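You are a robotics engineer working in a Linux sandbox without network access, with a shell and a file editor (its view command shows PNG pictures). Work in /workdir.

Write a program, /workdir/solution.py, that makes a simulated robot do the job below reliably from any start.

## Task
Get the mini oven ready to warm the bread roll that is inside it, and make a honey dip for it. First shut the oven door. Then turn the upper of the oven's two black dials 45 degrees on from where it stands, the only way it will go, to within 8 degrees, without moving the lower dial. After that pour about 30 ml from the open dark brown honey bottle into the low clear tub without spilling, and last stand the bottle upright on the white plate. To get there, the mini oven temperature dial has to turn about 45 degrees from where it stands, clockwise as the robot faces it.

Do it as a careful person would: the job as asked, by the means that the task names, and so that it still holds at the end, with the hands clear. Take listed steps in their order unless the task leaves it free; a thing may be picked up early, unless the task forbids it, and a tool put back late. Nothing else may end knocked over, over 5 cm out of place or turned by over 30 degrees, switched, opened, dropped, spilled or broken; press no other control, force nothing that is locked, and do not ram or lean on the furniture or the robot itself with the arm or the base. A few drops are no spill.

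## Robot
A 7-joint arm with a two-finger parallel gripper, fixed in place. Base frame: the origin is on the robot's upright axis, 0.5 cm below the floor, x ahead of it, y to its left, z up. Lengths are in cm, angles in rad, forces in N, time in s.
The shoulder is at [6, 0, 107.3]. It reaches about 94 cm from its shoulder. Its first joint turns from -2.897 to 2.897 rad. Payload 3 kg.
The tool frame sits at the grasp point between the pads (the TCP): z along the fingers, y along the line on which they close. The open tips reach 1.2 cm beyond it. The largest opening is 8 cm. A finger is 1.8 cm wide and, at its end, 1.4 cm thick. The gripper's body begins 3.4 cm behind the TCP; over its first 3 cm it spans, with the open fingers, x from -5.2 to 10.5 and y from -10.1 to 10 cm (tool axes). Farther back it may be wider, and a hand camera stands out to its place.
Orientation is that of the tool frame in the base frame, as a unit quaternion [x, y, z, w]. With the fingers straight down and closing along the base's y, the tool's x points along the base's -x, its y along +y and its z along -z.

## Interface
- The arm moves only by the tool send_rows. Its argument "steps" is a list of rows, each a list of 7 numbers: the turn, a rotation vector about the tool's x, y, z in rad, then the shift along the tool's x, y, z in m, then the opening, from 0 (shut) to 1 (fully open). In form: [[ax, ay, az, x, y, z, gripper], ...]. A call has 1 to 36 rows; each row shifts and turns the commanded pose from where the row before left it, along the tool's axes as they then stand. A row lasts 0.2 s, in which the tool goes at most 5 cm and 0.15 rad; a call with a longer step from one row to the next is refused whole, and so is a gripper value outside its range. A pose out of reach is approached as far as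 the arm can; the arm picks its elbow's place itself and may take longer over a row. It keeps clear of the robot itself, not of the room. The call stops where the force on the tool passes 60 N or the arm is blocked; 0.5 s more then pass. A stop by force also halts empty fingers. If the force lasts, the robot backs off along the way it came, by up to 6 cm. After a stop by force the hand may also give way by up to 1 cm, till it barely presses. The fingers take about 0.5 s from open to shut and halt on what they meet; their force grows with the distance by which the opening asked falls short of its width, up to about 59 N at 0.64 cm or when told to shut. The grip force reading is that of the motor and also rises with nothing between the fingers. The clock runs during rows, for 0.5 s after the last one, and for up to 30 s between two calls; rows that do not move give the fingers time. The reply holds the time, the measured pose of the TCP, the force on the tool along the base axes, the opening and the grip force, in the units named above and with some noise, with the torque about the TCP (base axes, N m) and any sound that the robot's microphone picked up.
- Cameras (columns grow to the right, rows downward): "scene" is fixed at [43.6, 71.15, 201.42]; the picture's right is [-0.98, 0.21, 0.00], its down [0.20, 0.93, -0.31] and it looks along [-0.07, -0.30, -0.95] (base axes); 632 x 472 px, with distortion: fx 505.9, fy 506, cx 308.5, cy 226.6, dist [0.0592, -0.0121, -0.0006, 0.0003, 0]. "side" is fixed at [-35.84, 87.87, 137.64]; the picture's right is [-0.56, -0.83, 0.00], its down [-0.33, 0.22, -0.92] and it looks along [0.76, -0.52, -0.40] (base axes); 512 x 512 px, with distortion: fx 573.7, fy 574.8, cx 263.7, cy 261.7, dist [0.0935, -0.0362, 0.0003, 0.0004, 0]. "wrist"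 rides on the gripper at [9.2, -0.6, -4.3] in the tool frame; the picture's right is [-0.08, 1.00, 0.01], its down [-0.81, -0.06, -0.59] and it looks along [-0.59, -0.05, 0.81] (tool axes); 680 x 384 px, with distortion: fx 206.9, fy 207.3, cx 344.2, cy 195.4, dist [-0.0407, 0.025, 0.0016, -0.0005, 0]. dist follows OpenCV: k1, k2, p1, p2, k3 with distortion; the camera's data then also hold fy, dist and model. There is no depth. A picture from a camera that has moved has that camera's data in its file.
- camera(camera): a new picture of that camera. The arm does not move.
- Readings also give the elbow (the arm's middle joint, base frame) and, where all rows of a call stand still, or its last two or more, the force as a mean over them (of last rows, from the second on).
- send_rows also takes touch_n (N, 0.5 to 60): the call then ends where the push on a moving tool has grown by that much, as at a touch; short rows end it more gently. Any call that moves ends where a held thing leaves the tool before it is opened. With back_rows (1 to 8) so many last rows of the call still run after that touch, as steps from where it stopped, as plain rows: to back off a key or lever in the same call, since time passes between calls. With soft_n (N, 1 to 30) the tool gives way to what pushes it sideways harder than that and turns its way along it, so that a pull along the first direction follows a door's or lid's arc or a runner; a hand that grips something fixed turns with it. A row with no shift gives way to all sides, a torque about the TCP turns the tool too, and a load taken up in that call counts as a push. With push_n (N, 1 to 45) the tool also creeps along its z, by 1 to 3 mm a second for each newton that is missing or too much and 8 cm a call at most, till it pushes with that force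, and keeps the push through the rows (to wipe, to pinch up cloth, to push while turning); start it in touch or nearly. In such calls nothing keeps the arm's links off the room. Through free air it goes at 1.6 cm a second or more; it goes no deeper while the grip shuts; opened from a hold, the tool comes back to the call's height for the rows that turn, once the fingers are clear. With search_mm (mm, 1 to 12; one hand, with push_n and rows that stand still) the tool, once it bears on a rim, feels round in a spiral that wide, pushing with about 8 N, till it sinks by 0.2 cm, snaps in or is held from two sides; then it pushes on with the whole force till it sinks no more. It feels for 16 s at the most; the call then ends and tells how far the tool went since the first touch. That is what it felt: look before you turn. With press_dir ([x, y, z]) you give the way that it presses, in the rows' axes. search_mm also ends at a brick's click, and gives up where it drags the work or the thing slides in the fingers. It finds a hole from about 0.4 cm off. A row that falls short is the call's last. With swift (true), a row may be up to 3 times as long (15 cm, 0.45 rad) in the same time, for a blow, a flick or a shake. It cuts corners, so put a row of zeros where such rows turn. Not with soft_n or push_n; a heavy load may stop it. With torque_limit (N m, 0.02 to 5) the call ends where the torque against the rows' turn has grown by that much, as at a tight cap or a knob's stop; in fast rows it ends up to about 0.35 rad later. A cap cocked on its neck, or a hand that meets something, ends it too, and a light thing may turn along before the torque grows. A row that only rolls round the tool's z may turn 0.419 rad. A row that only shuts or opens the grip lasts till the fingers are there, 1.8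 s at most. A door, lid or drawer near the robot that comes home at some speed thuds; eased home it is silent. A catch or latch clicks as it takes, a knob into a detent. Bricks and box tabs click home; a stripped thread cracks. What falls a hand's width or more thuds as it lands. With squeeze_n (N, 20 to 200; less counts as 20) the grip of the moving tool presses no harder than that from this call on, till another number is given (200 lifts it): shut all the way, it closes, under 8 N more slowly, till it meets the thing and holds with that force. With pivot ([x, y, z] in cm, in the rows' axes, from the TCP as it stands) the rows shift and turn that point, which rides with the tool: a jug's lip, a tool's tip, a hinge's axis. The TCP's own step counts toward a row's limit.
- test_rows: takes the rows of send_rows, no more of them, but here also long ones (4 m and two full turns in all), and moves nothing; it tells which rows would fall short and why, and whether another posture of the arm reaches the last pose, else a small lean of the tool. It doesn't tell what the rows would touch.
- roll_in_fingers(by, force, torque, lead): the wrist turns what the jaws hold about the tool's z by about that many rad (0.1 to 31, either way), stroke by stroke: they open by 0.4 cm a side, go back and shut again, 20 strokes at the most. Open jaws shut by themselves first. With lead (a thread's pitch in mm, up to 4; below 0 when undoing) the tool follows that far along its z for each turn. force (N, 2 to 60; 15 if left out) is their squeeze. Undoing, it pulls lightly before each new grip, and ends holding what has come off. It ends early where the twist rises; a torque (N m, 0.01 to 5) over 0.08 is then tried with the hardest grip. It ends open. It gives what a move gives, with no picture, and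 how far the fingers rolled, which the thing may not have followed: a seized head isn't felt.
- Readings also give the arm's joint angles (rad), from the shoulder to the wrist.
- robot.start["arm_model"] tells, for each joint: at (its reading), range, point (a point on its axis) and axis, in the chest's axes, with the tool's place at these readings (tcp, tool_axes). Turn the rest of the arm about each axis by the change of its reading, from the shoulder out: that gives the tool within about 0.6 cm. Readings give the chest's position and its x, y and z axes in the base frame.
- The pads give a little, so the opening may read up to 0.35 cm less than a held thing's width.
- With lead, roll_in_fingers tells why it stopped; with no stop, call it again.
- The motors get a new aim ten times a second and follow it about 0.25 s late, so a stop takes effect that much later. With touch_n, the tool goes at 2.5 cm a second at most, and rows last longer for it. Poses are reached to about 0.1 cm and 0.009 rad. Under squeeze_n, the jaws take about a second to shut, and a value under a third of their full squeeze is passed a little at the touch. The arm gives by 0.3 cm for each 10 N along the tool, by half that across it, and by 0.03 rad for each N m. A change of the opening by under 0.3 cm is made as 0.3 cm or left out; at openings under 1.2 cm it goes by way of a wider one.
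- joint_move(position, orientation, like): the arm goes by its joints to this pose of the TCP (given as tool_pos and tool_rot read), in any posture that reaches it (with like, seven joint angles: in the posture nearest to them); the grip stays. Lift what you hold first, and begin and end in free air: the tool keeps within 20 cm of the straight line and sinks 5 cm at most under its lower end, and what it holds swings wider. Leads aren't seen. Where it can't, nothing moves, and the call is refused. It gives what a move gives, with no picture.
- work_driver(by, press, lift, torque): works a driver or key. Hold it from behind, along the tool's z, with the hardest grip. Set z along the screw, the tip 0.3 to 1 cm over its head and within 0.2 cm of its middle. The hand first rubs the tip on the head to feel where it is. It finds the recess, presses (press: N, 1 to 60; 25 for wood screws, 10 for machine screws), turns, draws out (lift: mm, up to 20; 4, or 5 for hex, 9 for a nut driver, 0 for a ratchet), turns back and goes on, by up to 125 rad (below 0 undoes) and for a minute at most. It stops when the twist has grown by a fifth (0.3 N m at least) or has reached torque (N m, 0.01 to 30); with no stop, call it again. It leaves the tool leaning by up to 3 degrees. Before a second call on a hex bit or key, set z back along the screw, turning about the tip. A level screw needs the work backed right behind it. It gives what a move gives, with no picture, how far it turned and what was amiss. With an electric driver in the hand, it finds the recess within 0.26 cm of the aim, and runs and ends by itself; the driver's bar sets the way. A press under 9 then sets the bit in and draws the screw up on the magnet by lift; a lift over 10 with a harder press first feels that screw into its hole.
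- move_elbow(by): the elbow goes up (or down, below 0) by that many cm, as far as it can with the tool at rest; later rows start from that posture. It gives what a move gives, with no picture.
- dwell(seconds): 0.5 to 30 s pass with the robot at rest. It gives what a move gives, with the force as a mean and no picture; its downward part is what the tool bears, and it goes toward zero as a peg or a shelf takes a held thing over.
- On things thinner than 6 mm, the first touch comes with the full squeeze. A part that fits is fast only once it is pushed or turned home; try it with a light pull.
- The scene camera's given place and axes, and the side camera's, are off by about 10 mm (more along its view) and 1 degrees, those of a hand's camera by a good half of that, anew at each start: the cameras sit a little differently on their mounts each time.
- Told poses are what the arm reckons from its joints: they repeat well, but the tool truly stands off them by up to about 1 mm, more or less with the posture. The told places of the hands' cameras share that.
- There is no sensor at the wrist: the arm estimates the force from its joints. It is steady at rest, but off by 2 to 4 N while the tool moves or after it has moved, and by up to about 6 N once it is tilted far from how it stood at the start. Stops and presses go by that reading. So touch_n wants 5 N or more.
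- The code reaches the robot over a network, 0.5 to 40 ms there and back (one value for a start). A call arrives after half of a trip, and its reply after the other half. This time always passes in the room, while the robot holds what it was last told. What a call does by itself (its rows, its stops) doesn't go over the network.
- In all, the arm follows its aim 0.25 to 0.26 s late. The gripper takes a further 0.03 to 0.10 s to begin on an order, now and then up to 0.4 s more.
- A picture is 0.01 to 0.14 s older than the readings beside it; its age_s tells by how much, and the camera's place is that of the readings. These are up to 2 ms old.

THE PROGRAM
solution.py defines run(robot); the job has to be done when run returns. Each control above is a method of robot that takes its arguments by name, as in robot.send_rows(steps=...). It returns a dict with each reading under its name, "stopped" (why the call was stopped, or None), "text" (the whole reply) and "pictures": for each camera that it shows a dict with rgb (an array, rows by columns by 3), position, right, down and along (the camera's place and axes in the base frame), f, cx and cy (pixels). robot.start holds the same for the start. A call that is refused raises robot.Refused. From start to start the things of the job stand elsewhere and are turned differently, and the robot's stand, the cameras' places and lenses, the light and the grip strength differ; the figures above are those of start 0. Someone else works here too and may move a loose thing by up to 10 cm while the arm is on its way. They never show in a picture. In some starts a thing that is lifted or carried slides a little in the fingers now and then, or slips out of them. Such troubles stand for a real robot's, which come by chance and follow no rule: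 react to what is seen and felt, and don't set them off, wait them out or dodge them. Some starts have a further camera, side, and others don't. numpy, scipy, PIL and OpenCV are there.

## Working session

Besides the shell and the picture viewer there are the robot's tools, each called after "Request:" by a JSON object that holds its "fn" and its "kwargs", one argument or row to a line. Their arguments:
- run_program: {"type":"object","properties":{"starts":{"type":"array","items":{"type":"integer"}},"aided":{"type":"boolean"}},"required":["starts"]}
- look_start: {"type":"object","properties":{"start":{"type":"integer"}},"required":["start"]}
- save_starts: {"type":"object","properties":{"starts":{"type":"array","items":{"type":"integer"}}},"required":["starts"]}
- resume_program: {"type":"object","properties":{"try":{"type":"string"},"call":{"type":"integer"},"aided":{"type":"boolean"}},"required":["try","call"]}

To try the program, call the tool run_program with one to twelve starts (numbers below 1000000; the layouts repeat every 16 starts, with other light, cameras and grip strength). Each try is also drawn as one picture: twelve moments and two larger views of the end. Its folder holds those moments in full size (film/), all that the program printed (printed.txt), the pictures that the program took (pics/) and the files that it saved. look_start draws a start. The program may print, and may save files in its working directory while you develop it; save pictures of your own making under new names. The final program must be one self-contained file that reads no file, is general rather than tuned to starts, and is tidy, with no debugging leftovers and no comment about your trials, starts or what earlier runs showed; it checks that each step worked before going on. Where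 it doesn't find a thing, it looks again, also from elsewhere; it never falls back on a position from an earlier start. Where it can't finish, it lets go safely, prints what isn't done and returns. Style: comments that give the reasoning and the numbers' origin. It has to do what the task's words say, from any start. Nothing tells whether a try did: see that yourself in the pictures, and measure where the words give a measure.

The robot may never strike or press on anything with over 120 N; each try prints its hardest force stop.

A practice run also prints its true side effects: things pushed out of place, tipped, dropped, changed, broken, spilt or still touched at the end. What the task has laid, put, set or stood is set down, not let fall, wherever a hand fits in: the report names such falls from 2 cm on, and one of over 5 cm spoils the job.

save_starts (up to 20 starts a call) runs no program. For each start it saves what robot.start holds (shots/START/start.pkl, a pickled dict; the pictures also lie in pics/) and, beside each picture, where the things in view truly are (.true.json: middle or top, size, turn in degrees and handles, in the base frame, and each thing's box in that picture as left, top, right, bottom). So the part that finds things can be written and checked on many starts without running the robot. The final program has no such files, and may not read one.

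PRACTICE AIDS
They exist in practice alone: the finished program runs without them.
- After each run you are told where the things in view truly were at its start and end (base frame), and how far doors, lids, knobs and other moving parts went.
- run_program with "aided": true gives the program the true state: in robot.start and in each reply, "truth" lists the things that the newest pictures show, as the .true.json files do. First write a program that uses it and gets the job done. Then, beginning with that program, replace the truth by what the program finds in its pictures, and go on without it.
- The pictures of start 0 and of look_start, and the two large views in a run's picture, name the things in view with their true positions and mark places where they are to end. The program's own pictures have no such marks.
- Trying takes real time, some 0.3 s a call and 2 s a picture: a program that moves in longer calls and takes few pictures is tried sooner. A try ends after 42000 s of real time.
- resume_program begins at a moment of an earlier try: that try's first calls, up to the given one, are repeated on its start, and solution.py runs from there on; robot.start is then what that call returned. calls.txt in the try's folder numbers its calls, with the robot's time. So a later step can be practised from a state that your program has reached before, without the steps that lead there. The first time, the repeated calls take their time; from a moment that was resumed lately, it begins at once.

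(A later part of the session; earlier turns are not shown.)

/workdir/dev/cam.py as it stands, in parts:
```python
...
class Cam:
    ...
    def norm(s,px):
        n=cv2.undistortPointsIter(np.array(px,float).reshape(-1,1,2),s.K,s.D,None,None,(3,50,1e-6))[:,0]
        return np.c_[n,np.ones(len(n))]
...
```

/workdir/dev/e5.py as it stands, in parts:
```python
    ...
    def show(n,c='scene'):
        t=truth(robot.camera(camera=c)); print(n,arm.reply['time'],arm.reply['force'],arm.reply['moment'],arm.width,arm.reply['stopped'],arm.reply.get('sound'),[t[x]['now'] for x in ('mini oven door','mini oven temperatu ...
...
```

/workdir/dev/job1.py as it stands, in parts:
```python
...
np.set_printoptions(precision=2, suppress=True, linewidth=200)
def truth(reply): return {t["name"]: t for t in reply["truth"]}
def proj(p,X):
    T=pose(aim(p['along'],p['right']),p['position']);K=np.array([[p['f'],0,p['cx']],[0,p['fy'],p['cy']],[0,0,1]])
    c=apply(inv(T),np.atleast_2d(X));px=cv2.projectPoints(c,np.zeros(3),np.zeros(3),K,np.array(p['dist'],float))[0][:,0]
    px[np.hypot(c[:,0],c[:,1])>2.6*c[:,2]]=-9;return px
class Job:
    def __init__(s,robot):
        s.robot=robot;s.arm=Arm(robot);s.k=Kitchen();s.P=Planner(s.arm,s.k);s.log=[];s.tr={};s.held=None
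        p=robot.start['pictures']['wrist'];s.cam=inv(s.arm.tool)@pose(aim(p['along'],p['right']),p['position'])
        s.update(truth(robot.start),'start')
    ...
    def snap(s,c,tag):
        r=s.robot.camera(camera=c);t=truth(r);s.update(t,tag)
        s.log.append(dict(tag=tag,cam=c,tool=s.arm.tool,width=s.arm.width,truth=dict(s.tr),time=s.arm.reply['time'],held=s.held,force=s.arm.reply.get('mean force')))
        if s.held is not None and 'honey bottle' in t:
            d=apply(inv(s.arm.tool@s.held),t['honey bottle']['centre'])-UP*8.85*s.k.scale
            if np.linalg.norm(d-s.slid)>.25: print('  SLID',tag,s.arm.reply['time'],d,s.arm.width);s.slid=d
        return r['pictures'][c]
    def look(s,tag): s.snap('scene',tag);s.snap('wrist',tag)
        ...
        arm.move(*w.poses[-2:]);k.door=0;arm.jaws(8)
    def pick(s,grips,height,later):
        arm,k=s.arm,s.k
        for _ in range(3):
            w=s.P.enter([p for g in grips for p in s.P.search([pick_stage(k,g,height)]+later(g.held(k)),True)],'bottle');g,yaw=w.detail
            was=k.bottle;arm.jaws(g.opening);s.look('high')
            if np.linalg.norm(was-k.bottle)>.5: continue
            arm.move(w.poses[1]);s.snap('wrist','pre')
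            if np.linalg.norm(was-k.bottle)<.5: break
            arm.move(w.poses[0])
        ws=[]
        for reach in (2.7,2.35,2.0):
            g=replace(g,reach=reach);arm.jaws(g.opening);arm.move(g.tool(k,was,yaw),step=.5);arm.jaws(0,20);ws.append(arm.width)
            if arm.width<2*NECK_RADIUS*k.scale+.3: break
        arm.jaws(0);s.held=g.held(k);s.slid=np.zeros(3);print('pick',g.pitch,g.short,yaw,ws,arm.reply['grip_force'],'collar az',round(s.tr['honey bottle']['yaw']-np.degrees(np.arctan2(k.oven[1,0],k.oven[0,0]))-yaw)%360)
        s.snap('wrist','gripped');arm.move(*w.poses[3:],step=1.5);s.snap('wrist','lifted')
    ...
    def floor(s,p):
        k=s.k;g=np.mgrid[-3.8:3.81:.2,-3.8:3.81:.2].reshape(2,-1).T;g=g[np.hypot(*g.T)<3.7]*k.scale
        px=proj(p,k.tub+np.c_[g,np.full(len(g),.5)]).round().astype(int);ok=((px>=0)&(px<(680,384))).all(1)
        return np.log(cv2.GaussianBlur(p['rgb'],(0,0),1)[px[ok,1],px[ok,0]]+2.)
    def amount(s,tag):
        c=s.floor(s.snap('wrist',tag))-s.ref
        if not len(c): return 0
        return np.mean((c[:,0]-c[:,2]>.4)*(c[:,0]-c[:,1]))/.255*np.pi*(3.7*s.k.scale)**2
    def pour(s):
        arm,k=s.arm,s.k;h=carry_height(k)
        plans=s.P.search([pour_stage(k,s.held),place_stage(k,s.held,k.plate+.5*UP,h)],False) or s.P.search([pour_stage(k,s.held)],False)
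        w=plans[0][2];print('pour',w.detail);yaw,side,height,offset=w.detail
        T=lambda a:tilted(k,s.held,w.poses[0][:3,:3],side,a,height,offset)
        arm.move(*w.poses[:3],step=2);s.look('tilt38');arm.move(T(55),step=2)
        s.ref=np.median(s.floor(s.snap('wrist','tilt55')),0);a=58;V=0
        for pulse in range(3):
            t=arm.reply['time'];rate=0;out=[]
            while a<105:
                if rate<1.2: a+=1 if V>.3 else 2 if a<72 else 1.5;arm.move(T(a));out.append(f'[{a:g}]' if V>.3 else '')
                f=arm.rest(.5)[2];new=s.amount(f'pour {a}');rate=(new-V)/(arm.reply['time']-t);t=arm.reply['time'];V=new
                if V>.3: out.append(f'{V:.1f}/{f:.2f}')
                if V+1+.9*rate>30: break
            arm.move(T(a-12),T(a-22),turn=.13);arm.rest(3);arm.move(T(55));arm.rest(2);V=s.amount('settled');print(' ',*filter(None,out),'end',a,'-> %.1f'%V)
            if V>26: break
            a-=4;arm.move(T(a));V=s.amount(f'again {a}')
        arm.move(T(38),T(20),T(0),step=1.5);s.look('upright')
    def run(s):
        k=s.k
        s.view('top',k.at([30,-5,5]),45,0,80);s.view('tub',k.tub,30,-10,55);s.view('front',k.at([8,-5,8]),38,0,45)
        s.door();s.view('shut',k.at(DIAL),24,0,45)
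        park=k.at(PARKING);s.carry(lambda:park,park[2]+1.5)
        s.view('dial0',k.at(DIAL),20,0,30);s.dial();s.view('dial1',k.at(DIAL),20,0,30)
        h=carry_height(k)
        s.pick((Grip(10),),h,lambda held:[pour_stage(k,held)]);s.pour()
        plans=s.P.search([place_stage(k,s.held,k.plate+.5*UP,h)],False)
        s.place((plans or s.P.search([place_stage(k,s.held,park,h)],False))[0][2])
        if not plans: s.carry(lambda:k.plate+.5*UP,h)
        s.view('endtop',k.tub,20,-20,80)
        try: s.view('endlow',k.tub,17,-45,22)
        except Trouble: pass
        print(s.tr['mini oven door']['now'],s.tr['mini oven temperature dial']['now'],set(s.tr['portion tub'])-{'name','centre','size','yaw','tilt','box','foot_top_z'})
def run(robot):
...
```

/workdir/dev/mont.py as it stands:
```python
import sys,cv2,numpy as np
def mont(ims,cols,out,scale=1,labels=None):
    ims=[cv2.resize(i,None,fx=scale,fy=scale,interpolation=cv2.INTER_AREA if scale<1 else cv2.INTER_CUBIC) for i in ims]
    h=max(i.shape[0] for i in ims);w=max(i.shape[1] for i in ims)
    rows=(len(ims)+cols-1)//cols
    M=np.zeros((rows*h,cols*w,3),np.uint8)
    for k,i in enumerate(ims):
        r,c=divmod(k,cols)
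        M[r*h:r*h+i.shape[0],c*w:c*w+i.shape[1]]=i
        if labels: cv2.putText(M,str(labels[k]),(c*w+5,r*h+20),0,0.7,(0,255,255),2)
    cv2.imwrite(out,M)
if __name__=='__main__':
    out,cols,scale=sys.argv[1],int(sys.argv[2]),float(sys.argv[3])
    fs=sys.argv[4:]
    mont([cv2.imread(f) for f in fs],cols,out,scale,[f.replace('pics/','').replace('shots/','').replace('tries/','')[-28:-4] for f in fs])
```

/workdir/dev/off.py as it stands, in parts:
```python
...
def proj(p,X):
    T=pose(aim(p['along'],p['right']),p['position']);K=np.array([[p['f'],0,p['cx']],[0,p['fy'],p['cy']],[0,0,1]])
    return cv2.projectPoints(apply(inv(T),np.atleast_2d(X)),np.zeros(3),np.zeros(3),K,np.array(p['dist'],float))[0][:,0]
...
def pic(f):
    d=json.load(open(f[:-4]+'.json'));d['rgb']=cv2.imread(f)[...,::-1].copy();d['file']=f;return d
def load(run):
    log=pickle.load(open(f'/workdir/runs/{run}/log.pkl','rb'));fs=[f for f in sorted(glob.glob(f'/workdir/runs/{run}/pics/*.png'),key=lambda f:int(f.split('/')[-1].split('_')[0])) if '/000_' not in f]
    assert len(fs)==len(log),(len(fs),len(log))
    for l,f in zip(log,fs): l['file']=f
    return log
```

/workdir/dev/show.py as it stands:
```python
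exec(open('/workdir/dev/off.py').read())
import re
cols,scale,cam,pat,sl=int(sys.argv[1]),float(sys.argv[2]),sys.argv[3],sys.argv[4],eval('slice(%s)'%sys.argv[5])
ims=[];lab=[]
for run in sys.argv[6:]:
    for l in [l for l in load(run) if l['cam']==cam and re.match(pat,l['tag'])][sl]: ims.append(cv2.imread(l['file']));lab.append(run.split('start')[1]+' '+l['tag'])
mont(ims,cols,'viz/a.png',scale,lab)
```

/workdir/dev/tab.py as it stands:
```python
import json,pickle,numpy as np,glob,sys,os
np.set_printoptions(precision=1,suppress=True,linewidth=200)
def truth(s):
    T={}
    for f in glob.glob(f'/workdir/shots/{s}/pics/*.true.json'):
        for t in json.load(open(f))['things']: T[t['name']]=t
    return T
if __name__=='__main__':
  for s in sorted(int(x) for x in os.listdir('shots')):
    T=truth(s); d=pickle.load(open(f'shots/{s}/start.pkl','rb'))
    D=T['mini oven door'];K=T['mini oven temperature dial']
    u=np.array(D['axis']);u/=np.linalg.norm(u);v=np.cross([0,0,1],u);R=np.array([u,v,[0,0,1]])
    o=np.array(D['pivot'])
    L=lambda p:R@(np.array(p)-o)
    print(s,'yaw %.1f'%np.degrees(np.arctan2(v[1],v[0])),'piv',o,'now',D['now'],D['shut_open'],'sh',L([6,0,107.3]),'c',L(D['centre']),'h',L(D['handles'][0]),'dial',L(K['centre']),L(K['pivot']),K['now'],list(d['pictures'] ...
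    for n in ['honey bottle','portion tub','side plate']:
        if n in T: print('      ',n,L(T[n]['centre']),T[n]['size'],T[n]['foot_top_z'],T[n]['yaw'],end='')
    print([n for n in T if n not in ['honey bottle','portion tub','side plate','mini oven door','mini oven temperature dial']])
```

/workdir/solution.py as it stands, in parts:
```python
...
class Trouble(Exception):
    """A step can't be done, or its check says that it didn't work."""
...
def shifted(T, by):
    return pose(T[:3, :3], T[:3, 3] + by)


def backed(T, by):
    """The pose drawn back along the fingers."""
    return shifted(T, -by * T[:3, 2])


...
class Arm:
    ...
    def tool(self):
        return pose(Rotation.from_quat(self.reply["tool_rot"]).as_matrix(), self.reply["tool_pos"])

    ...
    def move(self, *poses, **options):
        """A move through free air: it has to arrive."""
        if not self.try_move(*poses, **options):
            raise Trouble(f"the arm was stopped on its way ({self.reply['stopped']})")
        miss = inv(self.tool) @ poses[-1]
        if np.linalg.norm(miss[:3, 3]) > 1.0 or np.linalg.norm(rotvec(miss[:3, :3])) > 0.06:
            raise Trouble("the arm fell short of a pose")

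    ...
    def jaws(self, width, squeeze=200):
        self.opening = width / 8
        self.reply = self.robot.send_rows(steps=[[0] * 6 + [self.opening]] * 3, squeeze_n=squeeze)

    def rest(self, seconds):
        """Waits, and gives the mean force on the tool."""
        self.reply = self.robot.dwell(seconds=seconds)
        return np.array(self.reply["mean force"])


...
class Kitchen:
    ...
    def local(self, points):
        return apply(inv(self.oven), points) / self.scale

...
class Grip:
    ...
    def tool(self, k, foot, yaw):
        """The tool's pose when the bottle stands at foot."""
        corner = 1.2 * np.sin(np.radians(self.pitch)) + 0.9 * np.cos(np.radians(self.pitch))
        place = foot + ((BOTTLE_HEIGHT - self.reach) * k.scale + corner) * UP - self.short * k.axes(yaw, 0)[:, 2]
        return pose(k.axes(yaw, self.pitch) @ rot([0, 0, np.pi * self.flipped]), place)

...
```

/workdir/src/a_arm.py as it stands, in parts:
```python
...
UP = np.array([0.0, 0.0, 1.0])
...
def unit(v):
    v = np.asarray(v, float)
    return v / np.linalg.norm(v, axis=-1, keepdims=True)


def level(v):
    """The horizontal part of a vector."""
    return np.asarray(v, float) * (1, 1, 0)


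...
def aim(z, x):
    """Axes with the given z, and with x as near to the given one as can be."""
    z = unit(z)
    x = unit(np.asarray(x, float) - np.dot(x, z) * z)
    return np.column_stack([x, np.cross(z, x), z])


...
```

View /workdir/viz/a.png

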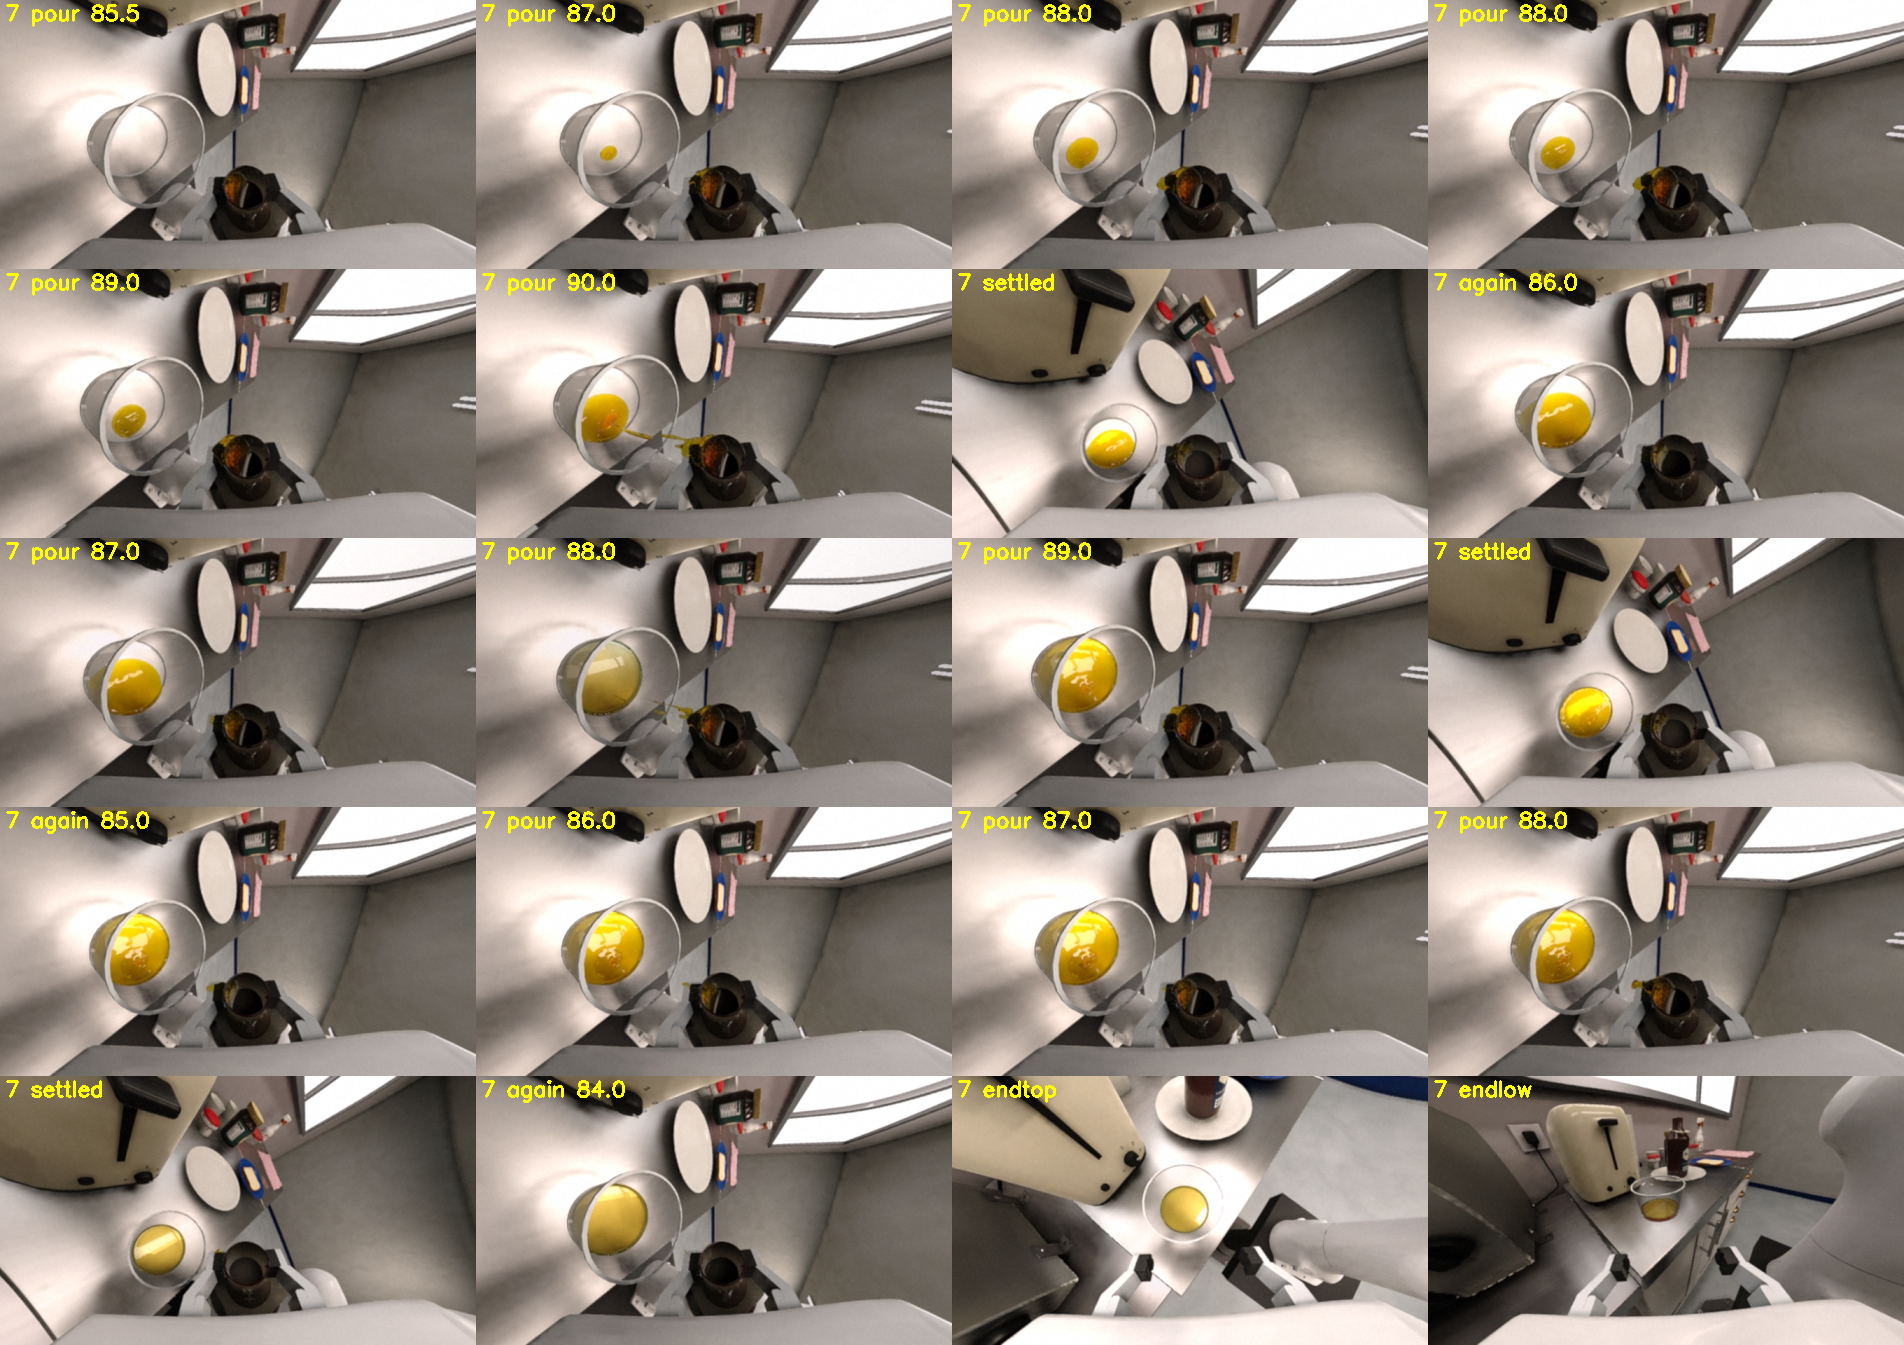

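```bash
cd /workdir && cat > dev/tubs.py <<'E'
exec(open('/workdir/dev/off.py').read())
import re
def foot(t): return np.array([*t["centre"][:2], t["foot_top_z"][0]])
def virtual(p,X,half=6.5,n=480):
    o=np.array(p['position']);R=aim(X-o,np.cross(X-o,UP));g=np.linspace(-half,half,n)
    P=X+g[None,:,None]*R[:,0]+g[:,None,None]*R[:,1];px=proj(p,P.reshape(-1,3)).reshape(n,n,2).astype(np.float32)
    def pr(Q):
        c=(Q-o)@R;return (c[:,:2]/c[:,2:]*np.linalg.norm(X-o)+half)/(2*half)*(n-1)
    return cv2.remap(p['rgb'][...,::-1],px,None,cv2.INTER_CUBIC),pr
if __name__=='__main__':
  cols,n,cam,pat,sl=int(sys.argv[1]),int(sys.argv[2]),sys.argv[3],sys.argv[4],eval('slice(%s)'%sys.argv[5]);ims=[];lab=[]
  for run in sys.argv[6:]:
    for l in [l for l in load(run) if l['cam']==cam and re.match(pat,l['tag'])][sl]:
        p=pic(l['file']);f=foot(l['truth']['portion tub']);im,pr=virtual(p,f+2.5*UP,n=n)
        d=unit(level(f-p['position']))
        for sgn in (-1,1):
            for x,y in pr(np.array([f+sgn*d*(3.75+.15*h)+h*UP for h in (0,.5,1,1.5)])): cv2.line(im,(int(x)-6,int(y)),(int(x)+6,int(y)),(0,0,255))
        ims.append(im);lab.append(run.split('start')[1]+' '+l['tag'])
  mont(ims,cols,'viz/a.png',1,lab)
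E
python dev/tubs.py 4 450 wrist 'pour|settled|again|end' '-6,None' 010_start7 010_start1
```

```text
(no output)
```

View /workdir/viz/a.png

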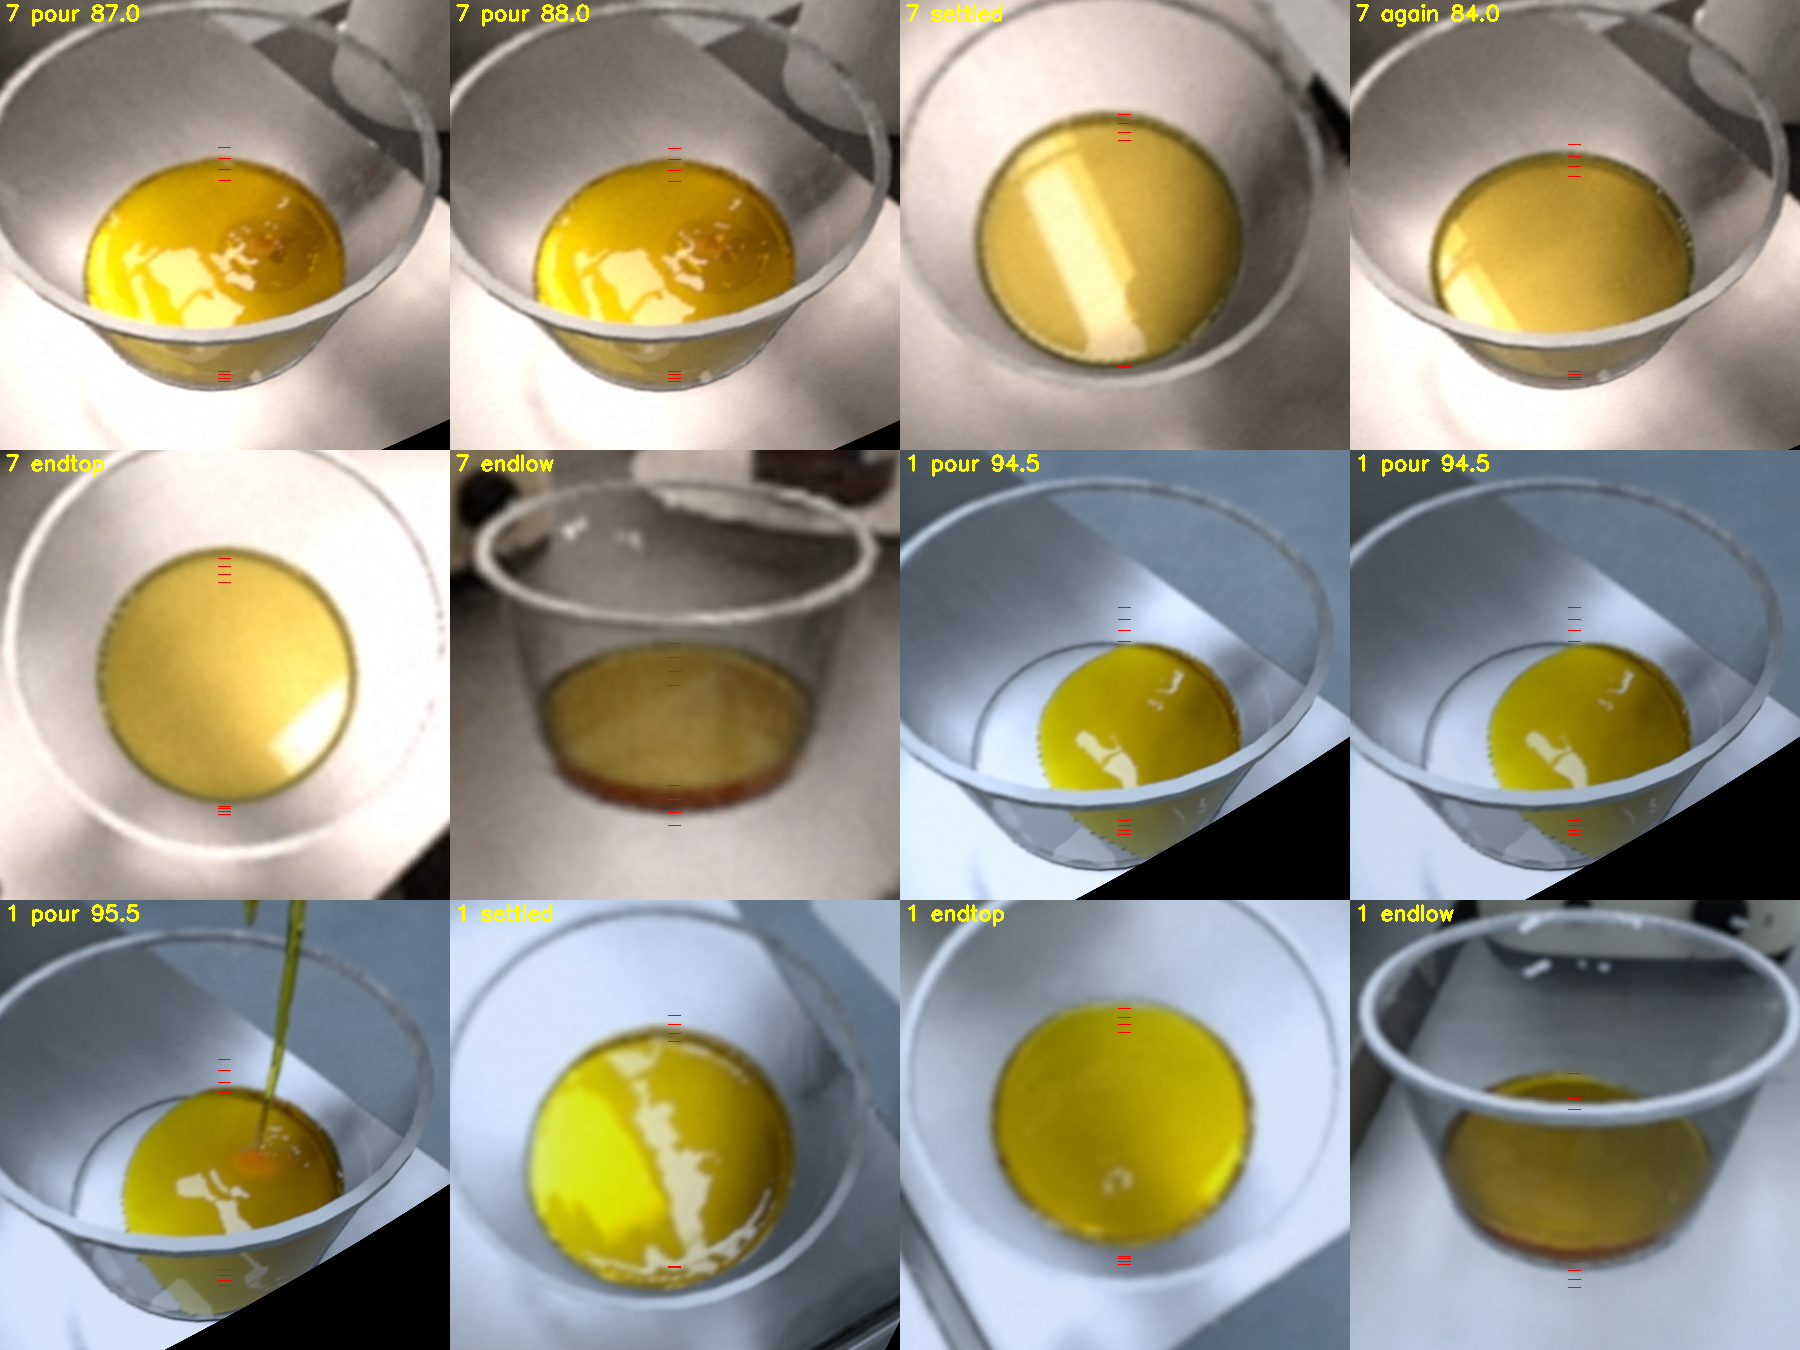

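```bash
cd /workdir
python - <<'E'
p='dev/job1.py';s=open(p).read()
s=s.replace('''def truth(reply): return {t["name"]: t for t in reply["truth"]}''','''PL=[]
def truth(reply):
    o={}
    for t in reply["truth"]:
        if t["name"]=='side plate':
            if not PL: PL.append(t['centre'])
            if np.linalg.norm(np.subtract(t['centre'],PL[0]))>13: continue
        o[t["name"]]=t
    return o''')
old=s[s.index("    def amount("):s.index("    def pour(")]
s=s.replace(old,'''    def amount(s,tag):
        c=s.floor(s.snap('wrist',tag))-s.ref
        return np.mean(c[:,0]-c[:,2]>.3) if len(c) else 0
''')
old=s[s.index("        s.ref=np.median"):s.index("        arm.move(T(38),T(20),T(0)")]
s=s.replace(old,'''        s.ref=np.median(s.floor(s.snap('wrist','tilt55')),0);a=60;V=0
        while a<105 and V<.01:
            a+=3 if a<72 else 1.5;arm.move(T(a));arm.rest(.5);V=s.amount(f'pour {a}')
        print('onset',a,round(V,2),arm.reply['grip_force'])
        for pulse in range(4):
            arm.move(T(a-12),T(a-22),turn=.13);arm.rest(2);arm.move(T(55));arm.rest(5);V=s.amount('settled');print('  settled %.2f'%V)
            if V>.8 or pulse==3: break
            a+=1.5;arm.move(T(75),T(a),turn=.14);f=[];A=[]
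            for i in range(14):
                f.append(arm.rest(.5)[2])
                if i<8 or i==13: A.append(s.amount(f'rest {a} {i}'))
            print('  ',(100*(np.array(f)-f[1])).round().astype(int),(100*np.array(A)).round().astype(int))
''')
s=s.replace('''    def pick(s,grips,height,later):
        arm,k=s.arm,s.k''','''    def pick(s,*a):
        for _ in range(4):
            try: return s.pick1(*a)
            except Trouble as e:
                if 'left the tool' not in str(e): raise
                s.lost()
    def lost(s):
        arm=s.arm;print('  LOST',arm.reply['time'],s.k.local((arm.tool@s.held)[:3,3]),arm.width,[l for l in arm.reply['text'].split('\\n') if 'heard' in l]);s.held=None
        arm.jaws(8);s.look('lost');arm.move(shifted(backed(arm.tool,6),6*UP))
        if s.tr['honey bottle']['tilt']>10: raise Trouble('fell over')
    def pick1(s,grips,height,later):
        arm,k=s.arm,s.k''')
s=s.replace(",set(s.tr['portion tub'])-{'name','centre','size','yaw','tilt','box','foot_top_z'}","")
open(p,'w').write(s)
E
cat src/*.py dev/job1.py > solution.py
```

```text
(no output)
```

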